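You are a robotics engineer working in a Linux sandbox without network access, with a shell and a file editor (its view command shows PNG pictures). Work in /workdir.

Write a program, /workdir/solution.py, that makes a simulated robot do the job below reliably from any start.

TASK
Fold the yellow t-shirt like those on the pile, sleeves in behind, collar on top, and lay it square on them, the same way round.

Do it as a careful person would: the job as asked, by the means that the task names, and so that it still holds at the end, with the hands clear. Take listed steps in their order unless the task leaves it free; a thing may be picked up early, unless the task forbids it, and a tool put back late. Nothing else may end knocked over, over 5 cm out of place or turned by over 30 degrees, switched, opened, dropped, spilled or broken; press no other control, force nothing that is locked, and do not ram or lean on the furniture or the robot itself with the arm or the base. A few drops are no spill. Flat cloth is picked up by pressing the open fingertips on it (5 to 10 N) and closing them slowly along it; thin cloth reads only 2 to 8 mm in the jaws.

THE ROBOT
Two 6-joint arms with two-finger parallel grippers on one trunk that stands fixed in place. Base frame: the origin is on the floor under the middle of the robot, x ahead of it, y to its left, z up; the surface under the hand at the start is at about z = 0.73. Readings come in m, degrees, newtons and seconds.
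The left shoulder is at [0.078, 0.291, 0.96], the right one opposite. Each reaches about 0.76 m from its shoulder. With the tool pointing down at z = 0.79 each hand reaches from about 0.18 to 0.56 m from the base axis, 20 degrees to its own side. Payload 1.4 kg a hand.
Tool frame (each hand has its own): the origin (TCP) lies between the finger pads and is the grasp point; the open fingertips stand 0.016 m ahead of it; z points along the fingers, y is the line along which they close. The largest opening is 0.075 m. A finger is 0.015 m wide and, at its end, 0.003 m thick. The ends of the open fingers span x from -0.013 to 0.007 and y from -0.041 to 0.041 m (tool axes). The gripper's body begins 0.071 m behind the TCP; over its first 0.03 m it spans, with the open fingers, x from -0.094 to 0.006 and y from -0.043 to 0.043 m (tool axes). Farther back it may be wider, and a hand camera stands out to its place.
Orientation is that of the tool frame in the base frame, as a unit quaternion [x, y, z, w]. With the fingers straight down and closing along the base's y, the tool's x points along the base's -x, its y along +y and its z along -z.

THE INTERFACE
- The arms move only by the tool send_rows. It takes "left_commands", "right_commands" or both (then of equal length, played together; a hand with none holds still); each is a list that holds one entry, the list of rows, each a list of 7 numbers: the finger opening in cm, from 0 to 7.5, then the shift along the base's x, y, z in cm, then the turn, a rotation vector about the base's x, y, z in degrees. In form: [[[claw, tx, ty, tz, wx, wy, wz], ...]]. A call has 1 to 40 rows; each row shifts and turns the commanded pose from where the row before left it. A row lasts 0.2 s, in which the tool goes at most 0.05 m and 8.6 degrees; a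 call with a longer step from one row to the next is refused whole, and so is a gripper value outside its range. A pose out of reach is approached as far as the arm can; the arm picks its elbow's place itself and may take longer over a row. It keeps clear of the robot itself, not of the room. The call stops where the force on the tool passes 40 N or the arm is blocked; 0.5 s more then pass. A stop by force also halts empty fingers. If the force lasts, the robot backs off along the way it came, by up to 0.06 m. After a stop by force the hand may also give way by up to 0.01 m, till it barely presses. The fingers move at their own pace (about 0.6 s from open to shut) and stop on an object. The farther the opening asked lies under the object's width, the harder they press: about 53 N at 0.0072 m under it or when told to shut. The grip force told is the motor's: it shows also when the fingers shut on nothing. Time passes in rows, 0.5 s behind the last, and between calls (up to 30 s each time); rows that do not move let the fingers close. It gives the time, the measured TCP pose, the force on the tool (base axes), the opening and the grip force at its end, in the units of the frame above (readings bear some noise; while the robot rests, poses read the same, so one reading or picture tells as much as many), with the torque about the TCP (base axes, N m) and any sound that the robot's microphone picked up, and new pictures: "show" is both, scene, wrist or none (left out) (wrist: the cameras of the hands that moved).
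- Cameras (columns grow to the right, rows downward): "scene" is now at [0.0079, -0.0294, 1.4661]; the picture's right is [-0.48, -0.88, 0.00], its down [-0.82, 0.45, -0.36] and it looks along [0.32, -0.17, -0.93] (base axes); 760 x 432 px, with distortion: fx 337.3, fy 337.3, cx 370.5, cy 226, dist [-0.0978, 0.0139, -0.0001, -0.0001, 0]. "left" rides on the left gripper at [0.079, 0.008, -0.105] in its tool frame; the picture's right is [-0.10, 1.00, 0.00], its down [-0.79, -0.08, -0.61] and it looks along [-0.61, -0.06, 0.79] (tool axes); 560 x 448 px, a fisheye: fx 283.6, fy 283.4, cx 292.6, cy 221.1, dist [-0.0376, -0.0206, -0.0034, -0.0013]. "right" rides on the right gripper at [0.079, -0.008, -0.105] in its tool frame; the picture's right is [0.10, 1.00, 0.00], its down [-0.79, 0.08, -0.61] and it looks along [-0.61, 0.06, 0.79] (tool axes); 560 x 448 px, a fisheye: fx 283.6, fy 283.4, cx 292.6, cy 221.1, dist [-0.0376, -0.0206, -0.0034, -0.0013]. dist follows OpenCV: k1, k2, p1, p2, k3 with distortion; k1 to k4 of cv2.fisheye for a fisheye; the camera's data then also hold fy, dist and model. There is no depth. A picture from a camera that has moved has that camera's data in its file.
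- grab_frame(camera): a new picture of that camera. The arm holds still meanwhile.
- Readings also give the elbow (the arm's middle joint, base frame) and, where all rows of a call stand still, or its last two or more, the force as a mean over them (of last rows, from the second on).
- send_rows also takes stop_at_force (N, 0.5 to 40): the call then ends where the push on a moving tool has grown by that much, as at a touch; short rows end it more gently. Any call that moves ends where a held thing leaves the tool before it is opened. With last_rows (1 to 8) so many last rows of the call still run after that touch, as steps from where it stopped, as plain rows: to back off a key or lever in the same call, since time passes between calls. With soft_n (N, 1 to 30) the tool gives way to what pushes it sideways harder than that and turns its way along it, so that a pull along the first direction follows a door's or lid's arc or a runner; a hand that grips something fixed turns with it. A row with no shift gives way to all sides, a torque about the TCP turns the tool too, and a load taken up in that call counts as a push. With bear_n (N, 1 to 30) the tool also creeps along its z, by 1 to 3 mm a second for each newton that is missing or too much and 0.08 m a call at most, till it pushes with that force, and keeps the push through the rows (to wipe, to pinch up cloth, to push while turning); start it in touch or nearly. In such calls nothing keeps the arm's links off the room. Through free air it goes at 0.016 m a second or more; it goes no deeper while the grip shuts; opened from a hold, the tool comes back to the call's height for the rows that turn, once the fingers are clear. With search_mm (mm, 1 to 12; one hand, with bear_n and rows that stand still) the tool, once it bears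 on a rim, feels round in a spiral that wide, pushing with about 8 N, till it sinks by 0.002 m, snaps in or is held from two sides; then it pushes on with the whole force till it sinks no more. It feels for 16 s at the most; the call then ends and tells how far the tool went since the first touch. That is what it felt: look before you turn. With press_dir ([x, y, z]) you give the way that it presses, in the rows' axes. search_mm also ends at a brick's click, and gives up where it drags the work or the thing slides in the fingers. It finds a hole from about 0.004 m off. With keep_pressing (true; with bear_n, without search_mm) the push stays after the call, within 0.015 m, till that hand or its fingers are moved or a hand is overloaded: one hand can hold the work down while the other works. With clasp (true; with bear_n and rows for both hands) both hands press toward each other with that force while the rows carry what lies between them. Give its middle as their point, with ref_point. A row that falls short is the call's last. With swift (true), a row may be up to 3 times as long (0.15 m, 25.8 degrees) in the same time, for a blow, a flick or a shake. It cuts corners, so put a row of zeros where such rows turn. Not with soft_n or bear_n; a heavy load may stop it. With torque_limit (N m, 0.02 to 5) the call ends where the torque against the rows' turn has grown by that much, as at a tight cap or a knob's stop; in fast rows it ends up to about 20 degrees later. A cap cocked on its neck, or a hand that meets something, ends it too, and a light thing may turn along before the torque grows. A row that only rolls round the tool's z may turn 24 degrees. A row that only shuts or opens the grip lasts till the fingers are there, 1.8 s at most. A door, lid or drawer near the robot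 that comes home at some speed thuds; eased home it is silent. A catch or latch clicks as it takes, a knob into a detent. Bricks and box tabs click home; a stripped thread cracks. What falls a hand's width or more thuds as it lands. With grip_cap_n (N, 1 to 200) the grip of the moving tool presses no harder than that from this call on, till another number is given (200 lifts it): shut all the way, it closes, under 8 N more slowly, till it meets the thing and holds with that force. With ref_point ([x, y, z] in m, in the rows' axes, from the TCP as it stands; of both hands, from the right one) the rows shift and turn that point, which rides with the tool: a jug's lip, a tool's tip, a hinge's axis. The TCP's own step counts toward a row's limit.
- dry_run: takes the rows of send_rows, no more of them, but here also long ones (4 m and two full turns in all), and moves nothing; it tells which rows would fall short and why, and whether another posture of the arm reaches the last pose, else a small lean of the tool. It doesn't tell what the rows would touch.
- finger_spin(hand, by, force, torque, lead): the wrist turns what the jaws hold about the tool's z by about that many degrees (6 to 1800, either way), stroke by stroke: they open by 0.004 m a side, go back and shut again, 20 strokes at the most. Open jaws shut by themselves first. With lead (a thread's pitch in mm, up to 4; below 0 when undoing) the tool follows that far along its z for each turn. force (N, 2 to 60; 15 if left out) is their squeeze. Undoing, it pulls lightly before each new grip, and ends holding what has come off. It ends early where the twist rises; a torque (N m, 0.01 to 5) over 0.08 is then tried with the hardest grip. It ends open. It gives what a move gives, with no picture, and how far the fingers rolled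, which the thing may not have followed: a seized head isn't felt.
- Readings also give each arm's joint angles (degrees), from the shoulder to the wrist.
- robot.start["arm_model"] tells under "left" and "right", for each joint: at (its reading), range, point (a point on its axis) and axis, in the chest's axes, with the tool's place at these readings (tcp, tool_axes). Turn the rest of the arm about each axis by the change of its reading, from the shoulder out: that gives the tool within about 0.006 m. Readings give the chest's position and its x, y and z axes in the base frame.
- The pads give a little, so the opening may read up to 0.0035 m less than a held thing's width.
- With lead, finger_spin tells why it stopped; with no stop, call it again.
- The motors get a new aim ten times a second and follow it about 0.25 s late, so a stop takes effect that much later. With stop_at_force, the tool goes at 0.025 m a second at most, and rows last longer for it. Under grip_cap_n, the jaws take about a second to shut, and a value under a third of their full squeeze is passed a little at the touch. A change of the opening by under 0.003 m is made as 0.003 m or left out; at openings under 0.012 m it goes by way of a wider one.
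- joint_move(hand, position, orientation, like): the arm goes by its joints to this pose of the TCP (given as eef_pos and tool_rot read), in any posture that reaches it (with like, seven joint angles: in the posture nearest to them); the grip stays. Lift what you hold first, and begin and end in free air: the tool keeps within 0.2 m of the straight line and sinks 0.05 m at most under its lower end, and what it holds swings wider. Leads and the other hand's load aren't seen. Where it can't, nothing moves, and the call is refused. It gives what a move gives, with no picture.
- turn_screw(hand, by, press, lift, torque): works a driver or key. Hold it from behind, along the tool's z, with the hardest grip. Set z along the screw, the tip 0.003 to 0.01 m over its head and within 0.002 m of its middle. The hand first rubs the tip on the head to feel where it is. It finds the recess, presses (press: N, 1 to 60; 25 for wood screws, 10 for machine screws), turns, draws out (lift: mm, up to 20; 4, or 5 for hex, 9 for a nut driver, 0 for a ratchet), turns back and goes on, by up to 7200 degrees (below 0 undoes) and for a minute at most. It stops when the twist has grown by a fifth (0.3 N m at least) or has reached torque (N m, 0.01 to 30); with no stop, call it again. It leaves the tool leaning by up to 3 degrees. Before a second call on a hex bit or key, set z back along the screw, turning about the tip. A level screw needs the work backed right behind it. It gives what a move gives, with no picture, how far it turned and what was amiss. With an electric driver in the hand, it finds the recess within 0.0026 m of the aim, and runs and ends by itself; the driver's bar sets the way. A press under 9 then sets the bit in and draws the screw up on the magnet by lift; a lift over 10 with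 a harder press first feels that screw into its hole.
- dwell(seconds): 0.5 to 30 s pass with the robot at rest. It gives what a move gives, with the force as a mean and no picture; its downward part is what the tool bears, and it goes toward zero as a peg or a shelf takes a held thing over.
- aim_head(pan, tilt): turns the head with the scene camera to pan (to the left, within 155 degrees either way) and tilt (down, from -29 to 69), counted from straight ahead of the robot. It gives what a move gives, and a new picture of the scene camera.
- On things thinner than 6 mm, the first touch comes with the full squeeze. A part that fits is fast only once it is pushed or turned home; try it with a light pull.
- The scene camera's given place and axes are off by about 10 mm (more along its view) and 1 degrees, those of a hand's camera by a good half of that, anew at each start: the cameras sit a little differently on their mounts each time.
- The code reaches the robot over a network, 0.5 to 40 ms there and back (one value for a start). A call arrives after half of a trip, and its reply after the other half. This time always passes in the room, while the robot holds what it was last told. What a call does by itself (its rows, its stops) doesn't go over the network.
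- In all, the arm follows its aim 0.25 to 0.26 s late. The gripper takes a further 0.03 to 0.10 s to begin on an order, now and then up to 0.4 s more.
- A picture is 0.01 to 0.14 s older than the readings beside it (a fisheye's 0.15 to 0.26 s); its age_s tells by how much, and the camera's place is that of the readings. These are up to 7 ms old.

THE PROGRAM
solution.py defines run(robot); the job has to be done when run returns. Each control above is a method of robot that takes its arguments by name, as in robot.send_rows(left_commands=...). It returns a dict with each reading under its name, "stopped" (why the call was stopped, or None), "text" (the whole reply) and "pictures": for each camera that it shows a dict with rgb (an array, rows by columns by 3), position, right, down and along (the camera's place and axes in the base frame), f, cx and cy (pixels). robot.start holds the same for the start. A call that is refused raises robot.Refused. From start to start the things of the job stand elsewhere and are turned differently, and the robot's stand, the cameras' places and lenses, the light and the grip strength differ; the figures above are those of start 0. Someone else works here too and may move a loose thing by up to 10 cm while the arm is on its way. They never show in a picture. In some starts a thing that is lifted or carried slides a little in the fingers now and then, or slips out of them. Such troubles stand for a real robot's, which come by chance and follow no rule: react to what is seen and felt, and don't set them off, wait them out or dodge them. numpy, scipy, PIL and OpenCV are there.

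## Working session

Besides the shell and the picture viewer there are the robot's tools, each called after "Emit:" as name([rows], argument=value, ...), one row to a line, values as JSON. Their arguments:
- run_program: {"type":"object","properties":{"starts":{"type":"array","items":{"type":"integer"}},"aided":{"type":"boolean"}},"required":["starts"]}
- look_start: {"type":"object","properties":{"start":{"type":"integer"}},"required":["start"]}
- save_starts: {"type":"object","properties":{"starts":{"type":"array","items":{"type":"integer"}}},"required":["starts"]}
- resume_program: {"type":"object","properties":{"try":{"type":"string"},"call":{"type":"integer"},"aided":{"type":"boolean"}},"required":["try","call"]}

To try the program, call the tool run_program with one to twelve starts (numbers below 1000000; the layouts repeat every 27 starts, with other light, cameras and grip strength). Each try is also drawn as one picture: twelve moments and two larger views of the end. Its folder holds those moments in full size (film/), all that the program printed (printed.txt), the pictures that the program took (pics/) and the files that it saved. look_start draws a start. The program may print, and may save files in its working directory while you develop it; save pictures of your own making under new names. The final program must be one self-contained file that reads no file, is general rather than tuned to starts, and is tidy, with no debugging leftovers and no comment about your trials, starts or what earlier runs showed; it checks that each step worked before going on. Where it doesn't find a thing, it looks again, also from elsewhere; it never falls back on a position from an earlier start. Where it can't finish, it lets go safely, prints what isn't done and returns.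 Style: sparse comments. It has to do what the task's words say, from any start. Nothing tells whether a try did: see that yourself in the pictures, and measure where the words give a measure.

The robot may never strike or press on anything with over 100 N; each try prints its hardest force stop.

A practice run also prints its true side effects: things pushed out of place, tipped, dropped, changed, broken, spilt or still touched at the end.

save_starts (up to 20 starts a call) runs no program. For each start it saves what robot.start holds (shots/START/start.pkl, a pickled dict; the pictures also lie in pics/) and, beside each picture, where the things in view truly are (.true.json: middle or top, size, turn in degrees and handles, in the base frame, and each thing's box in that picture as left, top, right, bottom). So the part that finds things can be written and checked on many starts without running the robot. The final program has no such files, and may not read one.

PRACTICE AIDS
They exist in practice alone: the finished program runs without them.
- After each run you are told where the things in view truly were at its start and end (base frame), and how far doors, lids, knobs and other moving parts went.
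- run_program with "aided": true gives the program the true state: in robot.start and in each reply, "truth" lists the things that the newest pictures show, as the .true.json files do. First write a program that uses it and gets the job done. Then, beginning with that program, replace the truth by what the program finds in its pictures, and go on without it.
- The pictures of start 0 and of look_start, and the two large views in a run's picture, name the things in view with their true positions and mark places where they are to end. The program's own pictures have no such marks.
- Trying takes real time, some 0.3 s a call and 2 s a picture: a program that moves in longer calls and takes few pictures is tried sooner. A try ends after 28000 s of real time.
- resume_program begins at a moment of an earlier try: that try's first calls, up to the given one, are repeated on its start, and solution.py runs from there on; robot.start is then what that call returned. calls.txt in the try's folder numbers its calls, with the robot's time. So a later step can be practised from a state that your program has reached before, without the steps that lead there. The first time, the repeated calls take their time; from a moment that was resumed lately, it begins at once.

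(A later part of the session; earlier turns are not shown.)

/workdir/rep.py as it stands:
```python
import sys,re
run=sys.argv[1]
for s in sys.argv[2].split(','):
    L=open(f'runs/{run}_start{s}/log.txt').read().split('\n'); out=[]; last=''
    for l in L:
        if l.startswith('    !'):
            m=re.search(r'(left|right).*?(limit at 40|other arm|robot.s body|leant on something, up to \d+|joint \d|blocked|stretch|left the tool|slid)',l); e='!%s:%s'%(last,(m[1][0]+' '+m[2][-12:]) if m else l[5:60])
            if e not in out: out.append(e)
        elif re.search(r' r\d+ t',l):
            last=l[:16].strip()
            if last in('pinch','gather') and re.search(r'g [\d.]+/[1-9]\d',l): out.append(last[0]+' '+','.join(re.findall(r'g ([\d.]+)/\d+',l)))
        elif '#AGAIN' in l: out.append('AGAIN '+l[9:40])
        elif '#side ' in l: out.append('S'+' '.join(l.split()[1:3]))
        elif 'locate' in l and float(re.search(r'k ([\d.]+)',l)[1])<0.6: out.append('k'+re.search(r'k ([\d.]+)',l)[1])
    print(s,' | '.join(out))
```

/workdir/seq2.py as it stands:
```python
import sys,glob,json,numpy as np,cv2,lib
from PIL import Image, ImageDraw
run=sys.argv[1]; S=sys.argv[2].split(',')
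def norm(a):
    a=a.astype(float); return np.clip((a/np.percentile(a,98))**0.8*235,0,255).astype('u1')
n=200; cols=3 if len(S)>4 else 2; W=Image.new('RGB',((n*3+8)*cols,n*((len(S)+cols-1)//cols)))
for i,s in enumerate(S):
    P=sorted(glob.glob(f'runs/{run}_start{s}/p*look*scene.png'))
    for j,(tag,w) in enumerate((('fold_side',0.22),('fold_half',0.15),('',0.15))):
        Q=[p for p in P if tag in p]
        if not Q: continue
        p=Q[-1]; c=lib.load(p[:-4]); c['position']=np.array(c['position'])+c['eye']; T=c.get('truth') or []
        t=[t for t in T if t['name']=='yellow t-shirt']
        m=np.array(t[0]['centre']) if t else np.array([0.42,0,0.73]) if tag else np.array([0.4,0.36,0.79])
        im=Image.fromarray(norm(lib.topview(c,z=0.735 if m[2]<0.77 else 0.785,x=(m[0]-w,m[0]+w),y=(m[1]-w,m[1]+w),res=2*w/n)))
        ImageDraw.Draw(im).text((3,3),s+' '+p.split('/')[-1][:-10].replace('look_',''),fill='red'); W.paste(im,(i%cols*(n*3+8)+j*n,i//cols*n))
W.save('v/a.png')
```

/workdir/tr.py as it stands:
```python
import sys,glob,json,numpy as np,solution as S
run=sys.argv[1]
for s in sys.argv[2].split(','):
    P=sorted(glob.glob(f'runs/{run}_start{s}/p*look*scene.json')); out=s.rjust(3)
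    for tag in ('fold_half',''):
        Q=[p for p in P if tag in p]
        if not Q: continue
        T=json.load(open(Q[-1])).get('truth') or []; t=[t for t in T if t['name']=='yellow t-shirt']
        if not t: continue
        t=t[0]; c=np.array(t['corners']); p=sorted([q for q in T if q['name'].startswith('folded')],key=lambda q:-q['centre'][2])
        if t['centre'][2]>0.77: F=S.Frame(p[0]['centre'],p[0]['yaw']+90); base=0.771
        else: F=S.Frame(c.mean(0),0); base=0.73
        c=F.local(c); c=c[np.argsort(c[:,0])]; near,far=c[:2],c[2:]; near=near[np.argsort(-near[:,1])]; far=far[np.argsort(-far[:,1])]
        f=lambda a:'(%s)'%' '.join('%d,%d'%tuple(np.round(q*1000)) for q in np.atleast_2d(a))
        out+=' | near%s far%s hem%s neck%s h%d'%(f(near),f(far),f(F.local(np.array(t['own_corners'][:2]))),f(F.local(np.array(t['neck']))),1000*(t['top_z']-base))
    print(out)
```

Emit:
run_program(starts=[27,28,29,33,39,42,44,49,51,36,35,46], aided=true)

```text
start 27: the program ran to its end; ended at 270 s after 100 calls; force stops 11, the hardest at 40 N; side effects: tee pile was pushed out of place; picture: runs/029_start27/film.png
truly, at the start (base frame, m): yellow t-shirt middle [0.416, -0.025, 0.732], its own corners (two of the hem, then the upper outer ends) [[0.218, 0.134, 0.732], [0.204, -0.167, 0.732], [0.507, -0.26, 0.733], [0.527, 0.2, 0.733]], the middle of its top edge [0.596, -0.033, 0.732], 100% lying open; folded yellow t-shirt middle [0.483, 0.358, 0.76], turned -74.0 degrees; folded yellow t-shirt middle [0.475, 0.364, 0.74], turned -77.0 degrees; checked towel middle [0.256, -0.441, 0.752], its own corners [[0.225, -0.335, 0.731], [0.184, -0.404, 0.731], [0.321, -0.559, 0.731], [0.336, -0.385, 0.737]], 22% lying open
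truly, at the end (base frame, m): yellow t-shirt middle [0.508, 0.262, 0.791], its own corners (two of the hem, then the upper outer ends) [[0.554, 0.308, 0.777], [0.491, 0.226, 0.775], [0.572, 0.286, 0.784], [0.53, 0.263, 0.772]], the middle of its top edge [0.626, 0.293, 0.769], 27% lying open; checked towel middle [0.256, -0.441, 0.752], its own corners [[0.225, -0.335, 0.731], [0.184, -0.404, 0.731], [0.321, -0.559, 0.731], [0.336, -0.385, 0.737]], 22% lying open; folded yellow t-shirt middle [0.521, 0.243, 0.76], turned -72.0 degrees; teal tray middle [0.522, -0.46, 0.742], turned -90.0 degrees; folded yellow t-shirt middle [0.514, 0.249, 0.74], turned -74.0 degrees
truly, parts that move: second window handle turns from 0 (shut) to 90 (open) degrees: 0 at the start, 0 to 0 on the way, 0 at the end
Not done: the shirt is not folded on the pile; no print is seen on the pile

start 28: the program ran to its end; ended at 119 s after 37 calls; force stops 0; side effects: none; picture: runs/029_start28/film.png
truly, at the start (base frame, m): yellow t-shirt middle [0.476, -0.083, 0.732], its own corners (two of the hem, then the upper outer ends) [[0.302, 0.102, 0.732], [0.247, -0.194, 0.732], [0.533, -0.328, 0.733], [0.617, 0.125, 0.733]], the middle of its top edge [0.653, -0.116, 0.732], 100% lying open; folded yellow t-shirt middle [0.499, 0.364, 0.76], turned -117.0 degrees; folded yellow t-shirt middle [0.491, 0.371, 0.74], turned -119.0 degrees; checked towel middle [0.356, -0.492, 0.752], its own corners [[0.325, -0.385, 0.731], [0.284, -0.454, 0.731], [0.421, -0.609, 0.731], [0.436, -0.435, 0.737]], 22% lying open
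truly, at the end (base frame, m): yellow t-shirt middle [0.501, 0.36, 0.786], its own corners (two of the hem, then the upper outer ends) [[0.567, 0.406, 0.778], [0.542, 0.307, 0.776], [0.552, 0.352, 0.775], [0.553, 0.364, 0.777]], the middle of its top edge [0.594, 0.319, 0.765], 27% lying open; folded yellow t-shirt middle [0.493, 0.354, 0.76], turned -119.0 degrees; folded yellow t-shirt middle [0.486, 0.364, 0.74], turned -121.0 degrees; checked towel middle [0.356, -0.492, 0.752], its own corners [[0.325, -0.385, 0.731], [0.284, -0.454, 0.731], [0.421, -0.609, 0.731], [0.436, -0.435, 0.737]], 22% lying open
truly, parts that move: door lever turns from 0 (shut) to 40 (open) degrees: -0 at the start, -0 to -0 on the way, -0 at the end

start 29: the program ran to its end; ended at 141 s after 45 calls; force stops 0; side effects: none; picture: runs/029_start29/film.png
truly, at the start (base frame, m): yellow t-shirt middle [0.426, 0.018, 0.732], its own corners (two of the hem, then the upper outer ends) [[0.195, 0.125, 0.732], [0.255, -0.17, 0.732], [0.57, -0.188, 0.733], [0.479, 0.263, 0.733]], the middle of its top edge [0.602, 0.053, 0.732], 100% lying open; folded yellow t-shirt middle [0.348, 0.448, 0.76], turned -83.0 degrees; checked towel middle [0.306, -0.391, 0.752], its own corners [[0.275, -0.285, 0.731], [0.234, -0.354, 0.731], [0.371, -0.509, 0.731], [0.386, -0.335, 0.737]], 22% lying open; folded yellow t-shirt middle [0.342, 0.455, 0.74], turned -86.0 degrees
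truly, at the end (base frame, m): yellow t-shirt middle [0.355, 0.449, 0.787], its own corners (two of the hem, then the upper outer ends) [[0.406, 0.518, 0.774], [0.426, 0.405, 0.772], [0.392, 0.46, 0.776], [0.4, 0.418, 0.796]], the middle of its top edge [0.448, 0.461, 0.769], 27% lying open; checked towel middle [0.306, -0.391, 0.752], its own corners [[0.275, -0.285, 0.731], [0.234, -0.354, 0.731], [0.371, -0.509, 0.731], [0.386, -0.335, 0.737]], 22% lying open; folded yellow t-shirt middle [0.349, 0.44, 0.76], turned -80.0 degrees; folded yellow t-shirt middle [0.342, 0.444, 0.74], turned -82.0 degrees; teal tray middle [0.572, -0.41, 0.742], turned -90.0 degrees
truly, parts that move: door lever turns from 0 (shut) to 40 (open) degrees: -0 at the start, -0 to -0 on the way, -0 at the end

start 33: the program ran to its end; ended at 143 s after 45 calls; force stops 0; side effects: none; picture: runs/029_start33/film.png
truly, at the start (base frame, m): yellow t-shirt middle [0.382, 0.021, 0.732], its own corners (two of the hem, then the upper outer ends) [[0.18, 0.176, 0.732], [0.173, -0.125, 0.733], [0.477, -0.212, 0.733], [0.488, 0.249, 0.733]], the middle of its top edge [0.562, 0.017, 0.732], 100% lying open; checked towel middle [0.256, -0.391, 0.752], its own corners [[0.225, -0.285, 0.731], [0.184, -0.354, 0.731], [0.321, -0.509, 0.731], [0.336, -0.335, 0.737]], 22% lying open; folded yellow t-shirt middle [0.408, 0.45, 0.76], turned -84.0 degrees; folded yellow t-shirt middle [0.402, 0.456, 0.74], turned -87.0 degrees; teal tray middle [0.522, -0.41, 0.742], turned -90.0 degrees
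truly, at the end (base frame, m): yellow t-shirt middle [0.405, 0.462, 0.787], its own corners (two of the hem, then the upper outer ends) [[0.441, 0.522, 0.778], [0.457, 0.392, 0.776], [0.466, 0.468, 0.772], [0.439, 0.491, 0.777]], the middle of its top edge [0.501, 0.49, 0.761], 27% lying open; folded yellow t-shirt middle [0.397, 0.439, 0.76], turned -85.0 degrees; folded yellow t-shirt middle [0.393, 0.443, 0.74], turned -87.0 degrees; checked towel middle [0.256, -0.391, 0.752], its own corners [[0.225, -0.285, 0.731], [0.184, -0.354, 0.731], [0.321, -0.509, 0.731], [0.336, -0.335, 0.737]], 22% lying open; teal tray middle [0.522, -0.41, 0.742], turned -90.0 degrees

start 39: the program ran to its end; ended at 148 s after 46 calls; force stops 0; side effects: none; picture: runs/029_start39/film.png
truly, at the start (base frame, m): yellow t-shirt middle [0.406, 0.053, 0.732], its own corners (two of the hem, then the upper outer ends) [[0.194, 0.195, 0.732], [0.208, -0.106, 0.732], [0.517, -0.172, 0.733], [0.497, 0.288, 0.733]], the middle of its top edge [0.586, 0.061, 0.732], 100% lying open; folded yellow t-shirt middle [0.413, 0.509, 0.76], turned -110.0 degrees; checked towel middle [0.257, -0.341, 0.752], its own corners [[0.225, -0.235, 0.731], [0.184, -0.304, 0.731], [0.321, -0.458, 0.731], [0.336, -0.285, 0.737]], 22% lying open; folded yellow t-shirt middle [0.405, 0.515, 0.74], turned -113.0 degrees
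truly, at the end (base frame, m): yellow t-shirt middle [0.405, 0.494, 0.787], its own corners (two of the hem, then the upper outer ends) [[0.454, 0.567, 0.773], [0.441, 0.447, 0.785], [0.438, 0.488, 0.776], [0.444, 0.477, 0.784]], the middle of its top edge [0.506, 0.472, 0.757], 29% lying open; checked towel middle [0.257, -0.341, 0.752], its own corners [[0.225, -0.235, 0.731], [0.184, -0.304, 0.731], [0.321, -0.458, 0.731], [0.336, -0.285, 0.737]], 22% lying open; folded yellow t-shirt middle [0.397, 0.488, 0.76], turned -108.0 degrees; teal tray middle [0.522, -0.36, 0.742], turned -90.0 degrees; folded yellow t-shirt middle [0.394, 0.489, 0.74], turned -110.0 degrees; four-pot paint set middle [0.282, -0.6, 0.75], turned -90.0 degrees

start 42: the program ran to its end; ended at 140 s after 45 calls; force stops 0; side effects: none; picture: runs/029_start42/film.png
truly, at the start (base frame, m): yellow t-shirt middle [0.461, 0.089, 0.732], its own corners (two of the hem, then the upper outer ends) [[0.258, 0.243, 0.732], [0.254, -0.058, 0.732], [0.558, -0.143, 0.733], [0.565, 0.317, 0.733]], the middle of its top edge [0.641, 0.086, 0.732], 100% lying open; folded yellow t-shirt middle [0.364, 0.475, 0.76], turned -88.0 degrees; folded yellow t-shirt middle [0.358, 0.479, 0.74], turned -91.0 degrees; checked towel middle [0.356, -0.342, 0.752], its own corners [[0.325, -0.235, 0.731], [0.284, -0.304, 0.731], [0.421, -0.459, 0.731], [0.436, -0.285, 0.737]], 22% lying open
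truly, at the end (base frame, m): yellow t-shirt middle [0.361, 0.462, 0.789], its own corners (two of the hem, then the upper outer ends) [[0.384, 0.519, 0.776], [0.399, 0.423, 0.787], [0.403, 0.465, 0.776], [0.415, 0.454, 0.775]], the middle of its top edge [0.462, 0.48, 0.771], 29% lying open; checked towel middle [0.356, -0.342, 0.752], its own corners [[0.325, -0.235, 0.731], [0.284, -0.304, 0.731], [0.421, -0.459, 0.731], [0.436, -0.285, 0.737]], 22% lying open; folded yellow t-shirt middle [0.361, 0.46, 0.76], turned -86.0 degrees; folded yellow t-shirt middle [0.355, 0.464, 0.74], turned -87.0 degrees; four-pot paint set middle [0.382, -0.6, 0.75], turned -90.0 degrees
truly, parts that move: door lever turns from 0 (shut) to 40 (open) degrees: -0 at the start, -0 to -0 on the way, -0 at the end

start 44: the program ran to its end; ended at 229 s after 72 calls; force stops 3, the hardest at 40 N; side effects: none; picture: runs/029_start44/film.png
truly, at the start (base frame, m): yellow t-shirt middle [0.472, 0.069, 0.732], its own corners (two of the hem, then the upper outer ends) [[0.259, 0.208, 0.732], [0.276, -0.093, 0.732], [0.586, -0.155, 0.733], [0.559, 0.305, 0.733]], the middle of its top edge [0.652, 0.079, 0.732], 100% lying open; checked towel middle [0.356, -0.392, 0.752], its own corners [[0.325, -0.285, 0.731], [0.284, -0.354, 0.731], [0.421, -0.509, 0.731], [0.436, -0.335, 0.737]], 22% lying open; teal tray middle [0.622, -0.41, 0.742], turned -90.0 degrees; folded yellow t-shirt middle [0.493, 0.47, 0.76], turned -100.0 degrees; folded yellow t-shirt middle [0.486, 0.476, 0.74], turned -103.0 degrees
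truly, at the end (base frame, m): yellow t-shirt middle [0.489, 0.489, 0.786], its own corners (two of the hem, then the upper outer ends) [[0.535, 0.487, 0.776], [0.525, 0.531, 0.777], [0.549, 0.434, 0.772], [0.527, 0.468, 0.778]], the middle of its top edge [0.577, 0.477, 0.738], 28% lying open; checked towel middle [0.356, -0.392, 0.752], its own corners [[0.325, -0.285, 0.731], [0.284, -0.354, 0.731], [0.421, -0.509, 0.731], [0.436, -0.335, 0.737]], 22% lying open; folded yellow t-shirt middle [0.471, 0.446, 0.76], turned -103.0 degrees; folded yellow t-shirt middle [0.464, 0.449, 0.74], turned -104.0 degrees; teal tray middle [0.622, -0.41, 0.742], turned -90.0 degrees

start 49: the program ran to its end; ended at 288 s after 100 calls; force stops 7, the hardest at 40 N; side effects: none; picture: runs/029_start49/film.png
truly, at the start (base frame, m): yellow t-shirt middle [0.494, -0.13, 0.732], its own corners (two of the hem, then the upper outer ends) [[0.302, 0.037, 0.732], [0.277, -0.263, 0.732], [0.576, -0.367, 0.733], [0.613, 0.092, 0.733]], the middle of its top edge [0.673, -0.144, 0.732], 100% lying open; folded yellow t-shirt middle [0.511, 0.274, 0.76], turned -58.0 degrees; folded yellow t-shirt middle [0.501, 0.273, 0.74], turned -60.0 degrees; checked towel middle [0.356, -0.542, 0.752], its own corners [[0.325, -0.435, 0.731], [0.284, -0.504, 0.731], [0.421, -0.659, 0.731], [0.436, -0.485, 0.737]], 22% lying open
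truly, at the end (base frame, m): yellow t-shirt middle [0.511, 0.271, 0.788], its own corners (two of the hem, then the upper outer ends) [[0.55, 0.305, 0.774], [0.507, 0.135, 0.741], [0.554, 0.251, 0.772], [0.552, 0.291, 0.776]], the middle of its top edge [0.607, 0.313, 0.77], 30% lying open; folded yellow t-shirt middle [0.52, 0.259, 0.76], turned -59.0 degrees; folded yellow t-shirt middle [0.511, 0.259, 0.74], turned -62.0 degrees; checked towel middle [0.356, -0.542, 0.752], its own corners [[0.325, -0.435, 0.731], [0.284, -0.504, 0.731], [0.421, -0.659, 0.731], [0.436, -0.485, 0.737]], 22% lying open; door lever middle [0.089, 0.622, 1.021], turned to -0.0 degrees (shut 0.0, open 40.0)
truly, parts that move: door lever turns from 0 (shut) to 40 (open) degrees: -0 at the start, -0 to -0 on the way, -0 at the end
Not done: the shirt is not folded on the pile; no print is seen on the pile

start 51: the program ran to its end; ended at 172 s after 51 calls; force stops 1, the hardest at 40 N; side effects: tee pile was pushed out of place; picture: runs/029_start51/film.png
truly, at the start (base frame, m): yellow t-shirt middle [0.424, 0.062, 0.732], its own corners (two of the hem, then the upper outer ends) [[0.242, 0.24, 0.732], [0.2, -0.058, 0.732], [0.491, -0.18, 0.733], [0.556, 0.276, 0.733]], the middle of its top edge [0.602, 0.037, 0.732], 100% lying open; checked towel middle [0.306, -0.391, 0.752], its own corners [[0.275, -0.285, 0.731], [0.234, -0.354, 0.731], [0.371, -0.509, 0.731], [0.386, -0.335, 0.737]], 22% lying open; teal tray middle [0.572, -0.41, 0.742], turned -90.0 degrees
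truly, at the end (base frame, m): yellow t-shirt middle [0.592, 0.46, 0.787], its own corners (two of the hem, then the upper outer ends) [[0.643, 0.483, 0.786], [0.638, 0.4, 0.778], [0.644, 0.443, 0.774], [0.646, 0.429, 0.782]], the middle of its top edge [0.692, 0.439, 0.759], 28% lying open; checked towel middle [0.306, -0.391, 0.752], its own corners [[0.275, -0.285, 0.731], [0.234, -0.354, 0.731], [0.371, -0.509, 0.731], [0.386, -0.335, 0.737]], 22% lying open; folded yellow t-shirt middle [0.583, 0.445, 0.76], turned -102.0 degrees; teal tray middle [0.572, -0.41, 0.742], turned -90.0 degrees; folded yellow t-shirt middle [0.567, 0.411, 0.74], turned -114.0 degrees

start 36: the program ran to its end; ended at 115 s after 37 calls; force stops 0; side effects: none; picture: runs/029_start36/film.png
truly, at the start (base frame, m): yellow t-shirt middle [0.455, -0.098, 0.732], its own corners (two of the hem, then the upper outer ends) [[0.229, 0.019, 0.732], [0.275, -0.279, 0.732], [0.59, -0.31, 0.733], [0.519, 0.145, 0.733]], the middle of its top edge [0.633, -0.071, 0.732], 100% lying open; checked towel middle [0.306, -0.541, 0.752], its own corners [[0.275, -0.435, 0.731], [0.234, -0.504, 0.731], [0.371, -0.659, 0.731], [0.386, -0.485, 0.737]], 22% lying open; folded yellow t-shirt middle [0.529, 0.25, 0.76], turned -74.0 degrees; folded yellow t-shirt middle [0.521, 0.256, 0.74], turned -77.0 degrees
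truly, at the end (base frame, m): yellow t-shirt middle [0.529, 0.249, 0.787], its own corners (two of the hem, then the upper outer ends) [[0.582, 0.329, 0.783], [0.581, 0.198, 0.776], [0.575, 0.289, 0.779], [0.57, 0.25, 0.776]], the middle of its top edge [0.629, 0.283, 0.766], 29% lying open; folded yellow t-shirt middle [0.529, 0.247, 0.76], turned -75.0 degrees; folded yellow t-shirt middle [0.521, 0.254, 0.74], turned -77.0 degrees; checked towel middle [0.306, -0.541, 0.752], its own corners [[0.275, -0.435, 0.731], [0.234, -0.504, 0.731], [0.371, -0.659, 0.731], [0.386, -0.485, 0.737]], 22% lying open; second window handle middle [0.728, -0.344, 1.327], turned to 0.0 degrees (shut 0.0, open 90.0)
truly, parts that move: door lever turns from 0 (shut) to 40 (open) degrees: -0 at the start, -0 to -0 on the way, -0 at the end; second window handle turns from 0 (shut) to 90 (open) degrees: 0 at the start, 0 to 0 on the way, 0 at the end

start 35: the program ran to its end; ended at 194 s after 69 calls; force stops 4, the hardest at 40 N; side effects: none; picture: runs/029_start35/film.png
truly, at the start (base frame, m): yellow t-shirt middle [0.425, 0.026, 0.732], its own corners (two of the hem, then the upper outer ends) [[0.216, 0.171, 0.732], [0.224, -0.13, 0.732], [0.532, -0.201, 0.733], [0.519, 0.259, 0.733]], the middle of its top edge [0.605, 0.031, 0.732], 100% lying open; folded yellow t-shirt middle [0.388, 0.383, 0.76], turned -67.0 degrees; folded yellow t-shirt middle [0.38, 0.389, 0.74], turned -70.0 degrees; checked towel middle [0.256, -0.441, 0.752], its own corners [[0.225, -0.335, 0.731], [0.184, -0.404, 0.731], [0.321, -0.559, 0.731], [0.336, -0.385, 0.737]], 22% lying open; teal tray middle [0.522, -0.46, 0.742], turned -90.0 degrees
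truly, at the end (base frame, m): yellow t-shirt middle [0.393, 0.374, 0.786], its own corners (two of the hem, then the upper outer ends) [[0.435, 0.426, 0.777], [0.436, 0.28, 0.773], [0.444, 0.386, 0.772], [0.456, 0.362, 0.778]], the middle of its top edge [0.493, 0.414, 0.762], 30% lying open; folded yellow t-shirt middle [0.398, 0.359, 0.76], turned -68.0 degrees; folded yellow t-shirt middle [0.39, 0.365, 0.74], turned -70.0 degrees; checked towel middle [0.256, -0.441, 0.752], its own corners [[0.225, -0.335, 0.731], [0.184, -0.404, 0.731], [0.321, -0.559, 0.731], [0.336, -0.385, 0.737]], 22% lying open; teal tray middle [0.522, -0.46, 0.742], turned -90.0 degrees
Not done: the shirt is not folded on the pile; no print is seen on the pile

start 46: the program ran to its end; ended at 154 s after 51 calls; force stops 1, the hardest at 47 N; side effects: none; picture: runs/029_start46/film.png
truly, at the start (base frame, m): yellow t-shirt middle [0.409, 0.01, 0.732], its own corners (two of the hem, then the upper outer ends) [[0.198, 0.152, 0.732], [0.21, -0.149, 0.732], [0.519, -0.216, 0.733], [0.501, 0.244, 0.733]], the middle of its top edge [0.589, 0.017, 0.732], 100% lying open; checked towel middle [0.256, -0.441, 0.752], its own corners [[0.225, -0.335, 0.731], [0.184, -0.404, 0.731], [0.321, -0.559, 0.731], [0.336, -0.385, 0.737]], 22% lying open; folded yellow t-shirt middle [0.468, 0.353, 0.76], turned -84.0 degrees; folded yellow t-shirt middle [0.462, 0.359, 0.74], turned -86.0 degrees; teal tray middle [0.522, -0.46, 0.742], turned -90.0 degrees
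truly, at the end (base frame, m): yellow t-shirt middle [0.453, 0.296, 0.781], its own corners (two of the hem, then the upper outer ends) [[0.38, 0.21, 0.762], [0.355, 0.225, 0.733], [0.5, 0.281, 0.771], [0.483, 0.337, 0.771]], the middle of its top edge [0.57, 0.313, 0.772], 33% lying open; checked towel middle [0.256, -0.441, 0.752], its own corners [[0.225, -0.335, 0.731], [0.184, -0.404, 0.731], [0.321, -0.559, 0.731], [0.336, -0.385, 0.737]], 22% lying open; folded yellow t-shirt middle [0.476, 0.302, 0.76], turned -95.0 degrees; folded yellow t-shirt middle [0.463, 0.332, 0.74], turned -86.0 degrees; teal tray middle [0.522, -0.46, 0.742], turned -90.0 degrees; second window handle middle [0.679, -0.244, 1.327], turned to 0.0 degrees (shut 0.0, open 90.0)
truly, parts that move: second window handle turns from 0 (shut) to 90 (open) degrees: 0 at the start, 0 to 0 on the way, 0 at the end
```

```bash
cd /workdir; S=27,28,29,33,39,42,44,49,51,36,35,46; python3 rep.py 029 $S; python3 tr.py 029 $S; python3 seq2.py 029 $S
```

```text
27 S1 right | p 3.7 | p 3.7 | S-1 left | p 3.7 | p 6.5,4.0 | p 4.3 | p 4.3 | !gather:r limit at 40 | g 7.4,2.8 | AGAIN the fingers do not take the fol | g 6.8,4.0 | AGAIN the fingers do not take the fol | g 7.7,4.0 | AGAIN the fingers do not take the fol | g 8.7,6.2 | AGAIN no print is seen on the pile | AGAIN no print is seen on the pile | AGAIN no print is seen on the pile | AGAIN no print is seen on the pile
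28 S1 right | p 3.4 | S-1 left | p 3.6 | p 8.4,7.0 | g 8.6,7.4
29 S-1 left | p 4.5 | p 3.8 | S1 right | p 4.8 | p 3.8 | p 7.0,6.4 | g 7.0,7.0
33 S-1 left | p 3.6 | S1 right | p 3.4 | p 3.6 | p 7.1,7.8 | g 6.9,6.9
39 S-1 left | p 4.3 | p 3.2 | S1 right | p 3.7 | p 3.5 | p 7.0,7.5 | g 7.3,7.7
42 S-1 left | p 4.3 | p 4.0 | S1 right | p 4.0 | p 7.9,7.0
44 S-1 left | p 3.2 | S1 right | p 3.8 | p 2.6 | !pinch:r limit at 40 | AGAIN an arm is held up on its way | S1 right | p 3.8 | p 3.5 | p 6.4,2.9 | p 2.9 | g 5.4,4.5 | g 8.0,4.8 | g 2.2 | g 1.9 | !gather:r limit at 40 | AGAIN the fingers do not take the fol | g 4.8,6.4 | g 8.3,7.0
49 S1 right | p 4.1 | S-1 left | !fold_side:l stretch | AGAIN an arm is held up on its way | S-1 left | p 4.9 | p 3.8 | p 7.5,6.7 | g 7.2,3.5 | !gather:r limit at 40 | g 3.5 | AGAIN the fingers do not take the fol | g 7.2,3.2 | g 3.5 | AGAIN the fingers do not take the fol | g 7.8,3.5 | g 3.5 | AGAIN the fingers do not take the fol | g 7.8,3.5 | g 3.2 | g 3.2 | AGAIN no print is seen on the pile | AGAIN no print is seen on the pile | AGAIN no print is seen on the pile | AGAIN no print is seen on the pile
51 S-1 left | p 3.0 | S1 right | p 3.8 | p 4.2 | p 6.8,7.2 | !gather:r limit at 40 | g 6.5,8.0
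36 S1 right | p 4.2 | p 3.9 | S-1 left | p 3.6 | p 7.3,7.0 | g 6.2,5.7
35 S-1 left | p 4.3 | S1 right | p 3.8 | p 3.8 | p 8.1,3.8 | p 6.5 | !gather:r limit at 40 | g 7.6,3.5 | g 4.3 | AGAIN the fingers do not take the fol | g 6.5,3.5 | g 3.5 | AGAIN no print is seen on the pile | AGAIN no print is seen on the pile | AGAIN no print is seen on the pile | AGAIN no print is seen on the pile
46 S-1 left | p 1.8 | p 5.3 | S1 right | p 5.0 | p 6.2,5.3 | p 4.1 | p 5.5 | g 3.7,3.6 | !gather: stopped in row 17 (right hand): the force on the tool  | g 2.7,7.0 | g 3.1 | g 3.3
 27 | near(-98,67 -91,-82) far(84,97 105,-81) hem(36,65 -7,-13) neck(105,14) h49 | near(-72,94 -101,-22) far(120,58 88,-75) hem(51,52 -34,-7) neck(115,15) h57
 28 | near(-98,85 -88,-68) far(90,82 94,-98) hem(45,69 56,-33) neck(98,-12) h44 | near(-82,76 -52,-86) far(75,109 110,-68) hem(40,81 66,-17) neck(105,18) h45
 29 | near(-109,56 -62,-96) far(66,107 106,-67) hem(49,76 42,-6) neck(93,25) h38 | near(-66,98 -74,-66) far(87,90 89,-86) hem(70,67 70,-48) neck(101,3) h48
 33 | near(-85,82 -96,-75) far(95,95 86,-103) hem(49,55 39,-72) neck(104,12) h42 | near(-60,107 -58,-63) far(84,108 95,-82) hem(51,79 56,-52) neck(108,42) h47
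 39 | near(-96,82 -89,-82) far(94,90 90,-90) hem(15,91 34,-34) neck(101,4) h48 | near(-82,82 -51,-90) far(90,101 113,-76) hem(30,93 55,-25) neck(109,18) h45
 42 | near(-105,72 -90,-87) far(92,100 103,-86) hem(27,52 18,-48) neck(112,7) h48 | near(-80,79 -67,-91) far(74,102 88,-83) hem(27,57 35,-40) neck(102,13) h49
 44 | near(-82,87 -82,-77) far(100,92 64,-103) hem(43,2 23,-4) neck(109,5) h47 | near(-86,110 -45,-44) far(72,133 100,-55) hem(53,54 33,95) neck(96,54) h47
 49 | near(-85,76 -96,-76) far(85,96 96,-98) hem(36,15 2,-76) neck(105,-7) h53 | near(-49,112 -119,-79) far(90,101 103,-50) hem(49,24 -75,-100) neck(102,1) h54
 51 | near(-89,78 -90,-80) far(90,98 89,-96) hem(37,36 58,-42) neck(107,3) h40 | near(-75,104 -68,-65) far(73,97 95,-69) hem(51,50 63,-33) neck(108,17) h47
 36 | near(-87,81 -97,-83) far(87,95 97,-94) hem(68,54 25,-71) neck(103,-1) h44 | near(-78,86 -74,-82) far(80,102 96,-76) hem(72,65 38,-61) neck(106,9) h44
 35 | near(-95,60 -101,-84) far(85,105 110,-82) hem(46,40 26,-114) neck(109,24) h50 | near(-71,104 -88,-42) far(104,91 62,-91) hem(59,48 6,-87) neck(109,15) h46
 46 | near(-93,85 -98,-70) far(108,88 82,-103) hem(1,41 -18,-6) neck(108,-8) h52 | near(-119,5 -158,-100) far(63,119 87,-75) hem(-88,-100 -114,-87) neck(93,19) h44
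```

View /workdir/v/a.png

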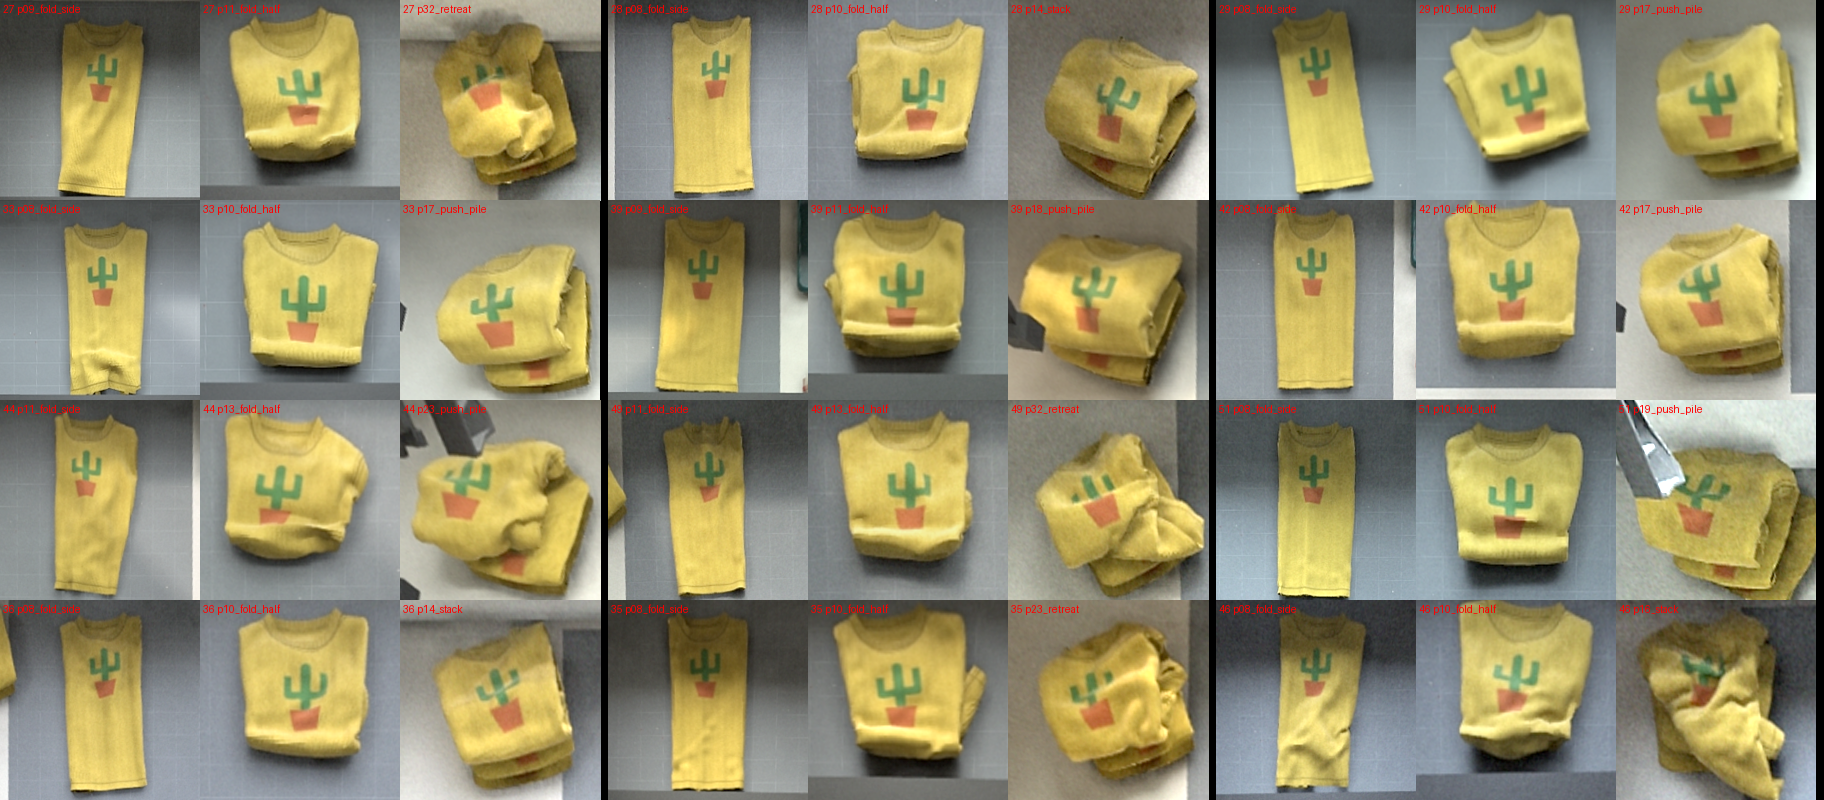

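```bash
cd /workdir && grep -n "grip\b\|lay =\|laying\|GRIP" src_025/4_job.py src_026/4_job.py | cut -c1-220; for s in 27 28 29 33 39 42 44 49 51 36 35 46; do echo -n "$s "; grep -h "#half\|#length\|#packet\|#top" runs/029_start$s/log.txt | head -3 | cut -c1-140 | tr '\n' ' '; grep -h "#top" runs/029_start$s/log.txt | tr '\n' ' '; echo; done; S=$(ls -d runs/026_* | sed 's/.*start//' | tr '\n' ',' | sed 's/,$//'); python3 tr.py 026 $S | cut -c1-170; python3 seq2.py 026 $S
```

```text
src_025/4_job.py:11:    fold, grip, depth = 0.185, 0.279, 0.04
src_025/4_job.py:143:        """Where along a crease the hands can grip it, between the stand and the sill."""
src_025/4_job.py:332:        packet = low.straightened(mark, mask, -0.045, 0.06).moved(self.grip - PRINT)
src_025/4_job.py:350:        lay = [(self.touch, 0.1), (self.touch - 0.035, 0.075), (self.end + 0.01, 0.04), (self.end, 0.016)]
src_026/4_job.py:11:    fold, grip, depth = 0.185, 0.279, 0.04
src_026/4_job.py:151:        """Where along a crease to grip, and how far back the hands must go to pass the sill on their way up."""
src_026/4_job.py:337:        packet = low.straightened(mark, mask, -0.045, 0.06).moved(self.grip - PRINT)
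src_026/4_job.py:355:        lay = [(self.touch, 0.1), (self.touch - 0.035, 0.075), (self.end + 0.01, 0.04), (self.end, 0.016)]
27   #half 0.110 -0.010 0.120   #length 0.225   #packet [0.342,0.029,0.73] 7.172 [[0.087,-0.085],[0.086,-0.09],[0.092,-0.092],[0.095,-0.095],[0.093,-0.095]] 0.223 
28   #half 0.110 -0.010 0.120   #length 0.210   #packet [0.401,-0.002,0.73] -7.716 [[0.086,-0.086],[0.09,-0.088],[0.098,-0.09],[0.09,-0.092],[0.093,-0.091]] 0.218   #top [0.009,-0.002] 12.421 
29   #half 0.110 -0.010 0.120   #length 0.205   #packet [0.379,-0.01,0.73] 15.787 [[0.085,-0.088],[0.089,-0.092],[0.094,-0.098],[0.101,-0.1],[0.082,-0.103]] 0.203   #top [-0.0,0.019] -2.394 
33   #half 0.110 -0.010 0.120   #length 0.212   #packet [0.316,-0.009,0.73] -2.545 [[0.085,-0.086],[0.09,-0.09],[0.093,-0.097],[0.097,-0.096],[0.096,-0.1]] 0.208   #top [0.008,0.023] 0.174 
39   #half 0.110 -0.010 0.120   #length 0.217   #packet [0.334,0.015,0.73] -3.258 [[0.091,-0.096],[0.1,-0.098],[0.101,-0.097],[0.095,-0.097],[0.093,-0.094]] 0.218   #top [0.009,0.0] 6.619 
42   #half 0.110 -0.010 0.120   #length 0.230   #packet [0.404,-0.004,0.73] 1.635 [[0.088,-0.089],[0.089,-0.089],[0.092,-0.092],[0.095,-0.097],[0.096,-0.094]] 0.231   #top [0.009,0.013] 6.691 
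44   #half 0.110 -0.010 0.120   #length 0.215   #packet [0.414,0.003,0.73] -10.721 [[0.089,-0.087],[0.091,-0.092],[0.099,-0.1],[0.105,-0.106],[0.112,-0.094]] 0.215   #top [0.016,0.032] -14.863 
49   #half 0.110 -0.010 0.120   #length 0.219   #packet [0.417,-0.015,0.73] 5.831 [[0.091,-0.091],[0.088,-0.093],[0.091,-0.088],[0.092,-0.093],[0.093,-0.098]] 0.222 
51   #half 0.110 -0.010 0.120   #length 0.212   #packet [0.351,0.003,0.73] -1.391 [[0.081,-0.083],[0.086,-0.088],[0.093,-0.096],[0.097,-0.099],[0.1,-0.1]] 0.208   #top [0.014,-0.003] -12.777 
36   #half 0.110 -0.010 0.120   #length 0.214   #packet [0.389,-0.044,0.73] 2.837 [[0.089,-0.09],[0.087,-0.091],[0.09,-0.088],[0.091,-0.092],[0.091,-0.095]] 0.214   #top [0.013,0.003] 3.510 
35   #half 0.110 -0.010 0.120   #length 0.229   #packet [0.341,0.007,0.73] 12.077 [[0.094,-0.096],[0.095,-0.11],[0.094,-0.086],[0.094,-0.092],[0.093,-0.096]] 0.240 
46   #half 0.110 -0.010 0.120   #length 0.242   #packet [0.347,-0.016,0.73] -5.560 [[0.083,-0.084],[0.083,-0.09],[0.086,-0.095],[0.091,-0.098],[0.096,-0.097]] 0.237   #top [0.018,-0.019] -9.696 
 10 | near(-80,69 -56,-83) far(55,106 82,-93) hem(-28,71 -35,-24) neck(82,3) h54 | near(-58,85 -24,-77) far(59,109 95,-79) hem(0,82 72,-37) neck(92,8) h41
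 12 | near(-99,76 -72,-88) far(80,90 90,-78) hem(16,108 -23,-60) neck(93,6) h39 | near(-97,47 -72,-100) far(72,55 100,-84) hem(10,77 -28,-77) neck(88,-36) h39
 14 | near(-93,68 -69,-85) far(69,112 93,-96) hem(-17,23 -12,-25) neck(96,10) h43 | near(-98,82 -102,-72) far(60,100 48,-105) hem(-16,52 -28,-23) neck(82,-6) h44
 16 | near(-69,80 -79,-85) far(65,121 83,-117) hem(-21,32 -22,-71) neck(98,-15) h46 | near(-75,93 -107,-72) far(63,111 46,-122) hem(40,86 -1,-84) neck(79,-23) h36
 19 | near(-85,77 -77,-82) far(76,102 85,-96) hem(-27,65 -20,-30) neck(97,-1) h45 | near(-95,76 -51,-91) far(35,112 82,-82) hem(-32,60 13,-33) neck(77,18) h44
 20 | near(-81,85 -79,-79) far(75,105 84,-110) hem(-2,41 -21,-21) neck(95,-16) h46 | near(-87,84 -68,-84) far(59,107 62,-111) hem(19,43 20,-49) neck(82,-17) h43
 24 | near(-82,80 -78,-81) far(81,96 81,-94) hem(-26,47 -10,-72) neck(95,12) h44 | near(-81,82 -77,-78) far(78,90 80,-94) hem(-25,50 -9,-70) neck(93,11) h45
  3 | near(-70,75 -86,-98) far(56,106 100,-84) hem(-21,46 -17,-76) neck(96,-10) h49 | near(-82,96 -90,-83) far(45,125 77,-82) hem(-16,70 -15,-66) neck(86,-6) h43
  5 | near(-87,78 -81,-85) far(76,101 94,-93) hem(12,47 1,-36) neck(98,-6) h42 | near(-101,79 -97,-86) far(54,104 70,-94) hem(11,51 48,-57) neck(74,-11) h41
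  6 | near(-92,69 -79,-84) far(77,120 95,-105) hem(-7,35 6,-44) neck(106,18) h43 | near(-79,100 -89,-73) far(71,102 53,-100) hem(1,59 20,-51) neck(85,-2) h49
  7 | near(-95,84 -84,-87) far(84,102 94,-98) hem(14,57 8,-13) neck(102,-6) h44 | near(-98,70 -66,-91) far(49,112 92,-55) hem(-8,68 38,-29) neck(79,-4) h49
  8 | near(-87,80 -96,-74) far(95,82 86,-88) hem(-15,58 -21,-19) neck(89,30) h43 | near(-87,89 -71,-58) far(72,98 61,-94) hem(9,64 15,-24) neck(82,21) h48
```

View /workdir/v/a.png

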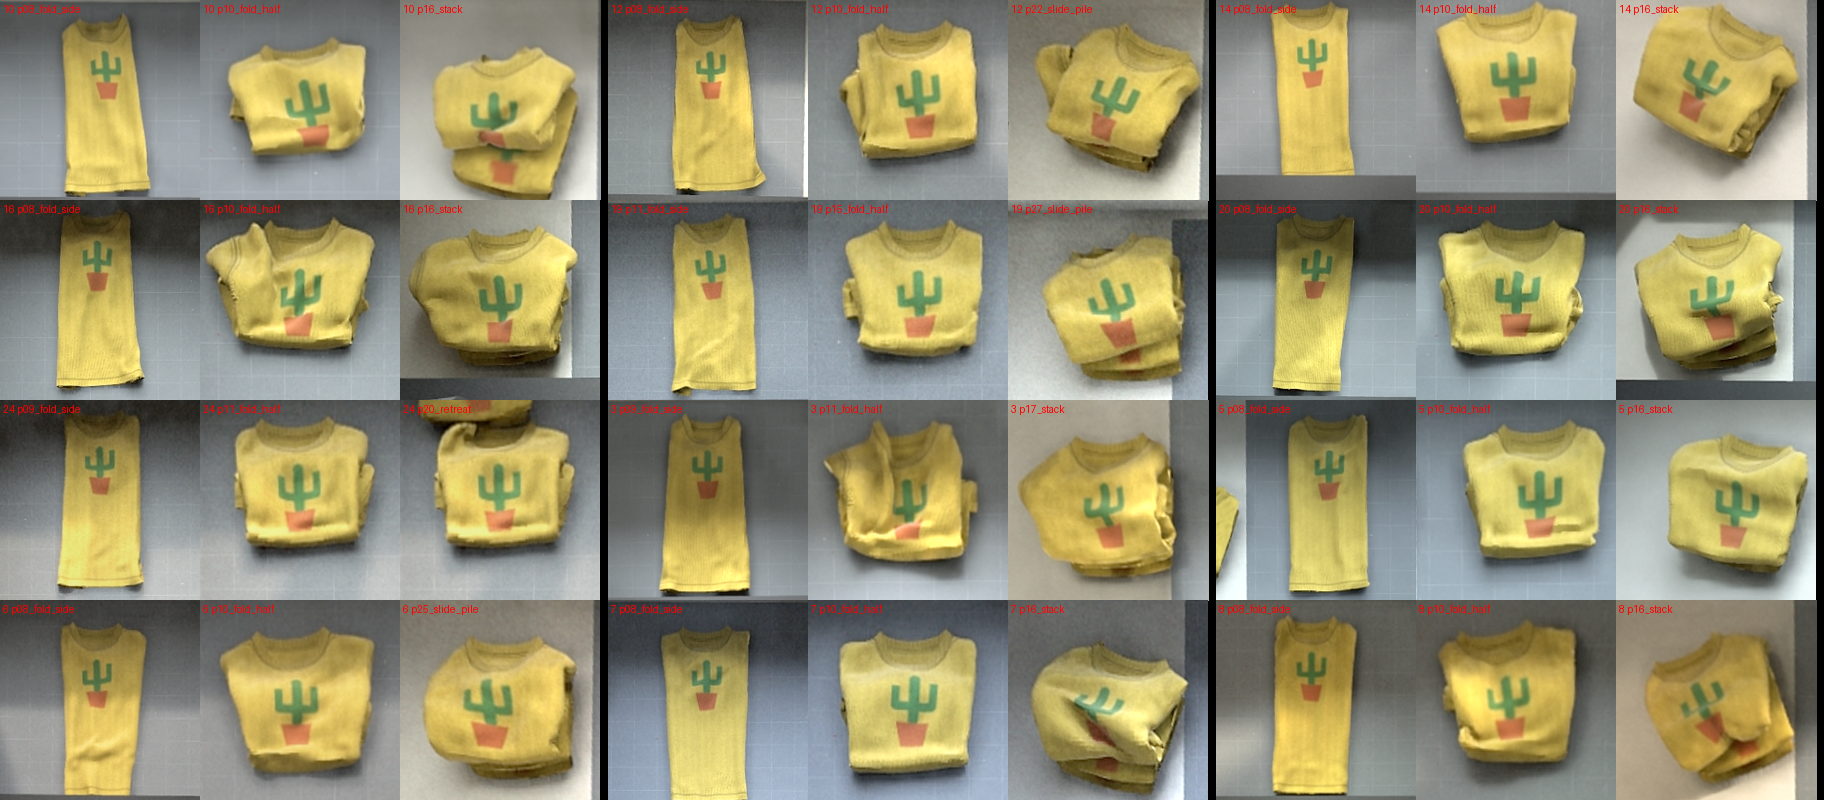

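```bash
cd /workdir && ls runs/029_start28/ runs/029_start28/film | tr '\n' ' '; python3 -c "
from PIL import Image
im=Image.open('runs/029_start28/film.png'); print(im.size)"; grep -v "^calib\|#lens\|^variant" runs/029_start28/log.txt | tail -24 | cut -c1-200
```

```text
runs/029_start28/: calls.txt film film.png log.txt p01_look_work_scene.json p01_look_work_scene.png p02_calibrate_left.json p02_calibrate_left.png p02_calibrate_right.json p02_calibrate_right.png p03_fold_side_left.json p03_fold_side_left.png p03_fold_side_right.json p03_fold_side_right.png p04_fold_side_left.json p04_fold_side_left.png p04_fold_side_right.json p04_fold_side_right.png p05_look_fold_side_scene.json p05_look_fold_side_scene.png p06_fold_side_left.json p06_fold_side_left.png p06_fold_side_right.json p06_fold_side_right.png p07_fold_side_left.json p07_fold_side_left.png p07_fold_side_right.json p07_fold_side_right.png p08_look_fold_side_scene.json p08_look_fold_side_scene.png p09_fold_half_left.json p09_fold_half_left.png p09_fold_half_right.json p09_fold_half_right.png p10_look_fold_half_scene.json p10_look_fold_half_scene.png p11_stack_left.json p11_stack_left.png p11_stack_right.json p11_stack_right.png p12_gather_left.json p12_gather_left.png p12_gather_right.json p12_gather_right.png p13_lift_scene.json p13_lift_scene.png p14_look_stack_scene.json p14_look_stack_scene.png pics printed.txt solution.py  runs/029_start28/film: 00_0s.png 01_4s.png 02_18s.png 03_32s.png 04_40s.png 05_56s.png 06_62s.png 07_74s.png 08_86s.png 09_99s.png 10_112s.png 11_119s.png (1280, 1000)
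fold_half        r860 t81.5 | l 0.319 0.062 0.756 (-89 28 0) e[4,-2,6] Fz 1 g 8.2/28 | r 0.321 -0.034 0.756 (90 29 0) e[5,4,6] Fz 0 g 6.7/24
let_go           r879 t83.6 | l 0.305 0.182 0.838 (-89 27 0) e[-1,1,-3] Fz 0 g 30.5/0 | r 0.311 -0.152 0.840 (90 27 0) e[3,2,-1] Fz -0 g 30.0/0
look_fold_half   r884 t86.5 | l 0.355 0.331 1.078 (-1 50 0) e[-1,-2,-2] Fz 1 g 30.5/0 | r 0.355 -0.303 1.078 (1 50 0) e[0,4,-2] Fz -3 g 30.0/0
  #truth corners [[0.303,-0.064],[0.485,-0.094],[0.481,0.086],[0.293,0.089]] own [[0.436,0.073],[0.447,-0.029],[0.429,0.025],[0.427,0.035]] neck [0.489,-0.008] top 0.774 pile [([0.499, 0.364], -27.0),
  #length 0.210
  #effort [[270.242],[0.0]]
  #pile [0.491,0.345,0.73] -27.945 [0.491,0.345,0.73] -27.945
stack            r893 t92.5 | l 0.508 0.397 0.835 (-27 16 -19) e[-3,3,4] Fz 0 g 15.4/0 | r 0.461 0.324 0.839 (-28 14 58) e[-1,1,8] Fz 0 g 14.9/0
   locate l change [-11,-7] d [-6,-10,0] rot [-2,1,2] k 0.91 n 267
   locate r change [-15,-8] d [-11,-31,-3] rot [-5,1,2] k 0.98 n 219
stack            r897 t95.0 | l 0.505 0.427 0.915 (-26 19 -14) e[0,-2,-6] Fz -0 g 15.4/0 | r 0.443 0.328 0.914 (-27 14 54) e[-1,0,-7] Fz 1 g 14.9/0
  #packet [0.401,-0.002,0.73] -7.716 [[0.086,-0.086],[0.09,-0.088],[0.098,-0.09],[0.09,-0.092],[0.093,-0.091]] 0.218
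gather           r904 t98.7 | l 0.411 0.094 0.790 (-8 17 -12) e[2,0,6] Fz 1 g 56.2/0 | r 0.384 -0.066 0.789 (-7 14 12) e[0,0,5] Fz 1 g 55.9/0
   locate l change [0,-4] d [5,-8,0] rot [1,-2,0] k 0.91 n 226
   locate r change [-2,3] d [3,-20,-1] rot [-2,-1,1] k 0.98 n 253
gather           r951 t103.4 | l 0.403 0.065 0.740 (-8 16 -29) e[0,-1,4] Fz 6 g 8.6/16 | r 0.395 -0.034 0.744 (-7 15 30) e[4,3,8] Fz 5 g 7.4/11
lift             r989 t105.8 | l 0.371 0.073 0.889 (-7 16 -34) e[-3,4,-11] Fz -1 g 8.4/14 | r 0.359 -0.034 0.892 (-8 13 34) e[-2,-2,-8] Fz -3 g 7.2/9
  #truth corners [[0.288,-0.07],[0.439,-0.084],[0.441,0.091],[0.28,0.087]] own [[0.4,0.07],[0.413,-0.019],[0.401,0.03],[0.397,0.043]] neck [0.448,0.001] top 0.909 pile [([0.499, 0.364], -27.0), ([0.49
  #pile print 0.000 -0.184
stack            r1078 t112.4 | l 0.534 0.404 0.795 (-28 17 -14) e[3,1,8] Fz 1 g 8.4/13 | r 0.486 0.323 0.803 (-28 14 65) e[5,1,16] Fz 2 g 7.0/8
stack            r1118 t115.1 | l 0.556 0.456 0.907 (-25 28 -3) e[-3,0,-10] Fz -2 g 30.5/0 | r 0.449 0.269 0.901 (-28 14 63) e[-3,0,-16] Fz -2 g 30.0/0
look_stack       r1124 t118.6 | l 0.371 0.341 1.084 (0 50 0) e[3,2,4] Fz 2 g 30.5/0 | r 0.372 -0.296 1.073 (0 49 0) e[0,4,-7] Fz -2 g 30.0/0
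  #truth corners [[0.11,-0.068],[0.075,0.109],[-0.082,0.076],[-0.052,-0.086]] own [[0.04,0.081],[0.066,-0.017],[0.053,0.027],[0.048,0.038]] neck [0.105,0.018] top 0.817 pile [([0.493, 0.354], -29.0), 
  #top [0.009,-0.002] 12.421
```

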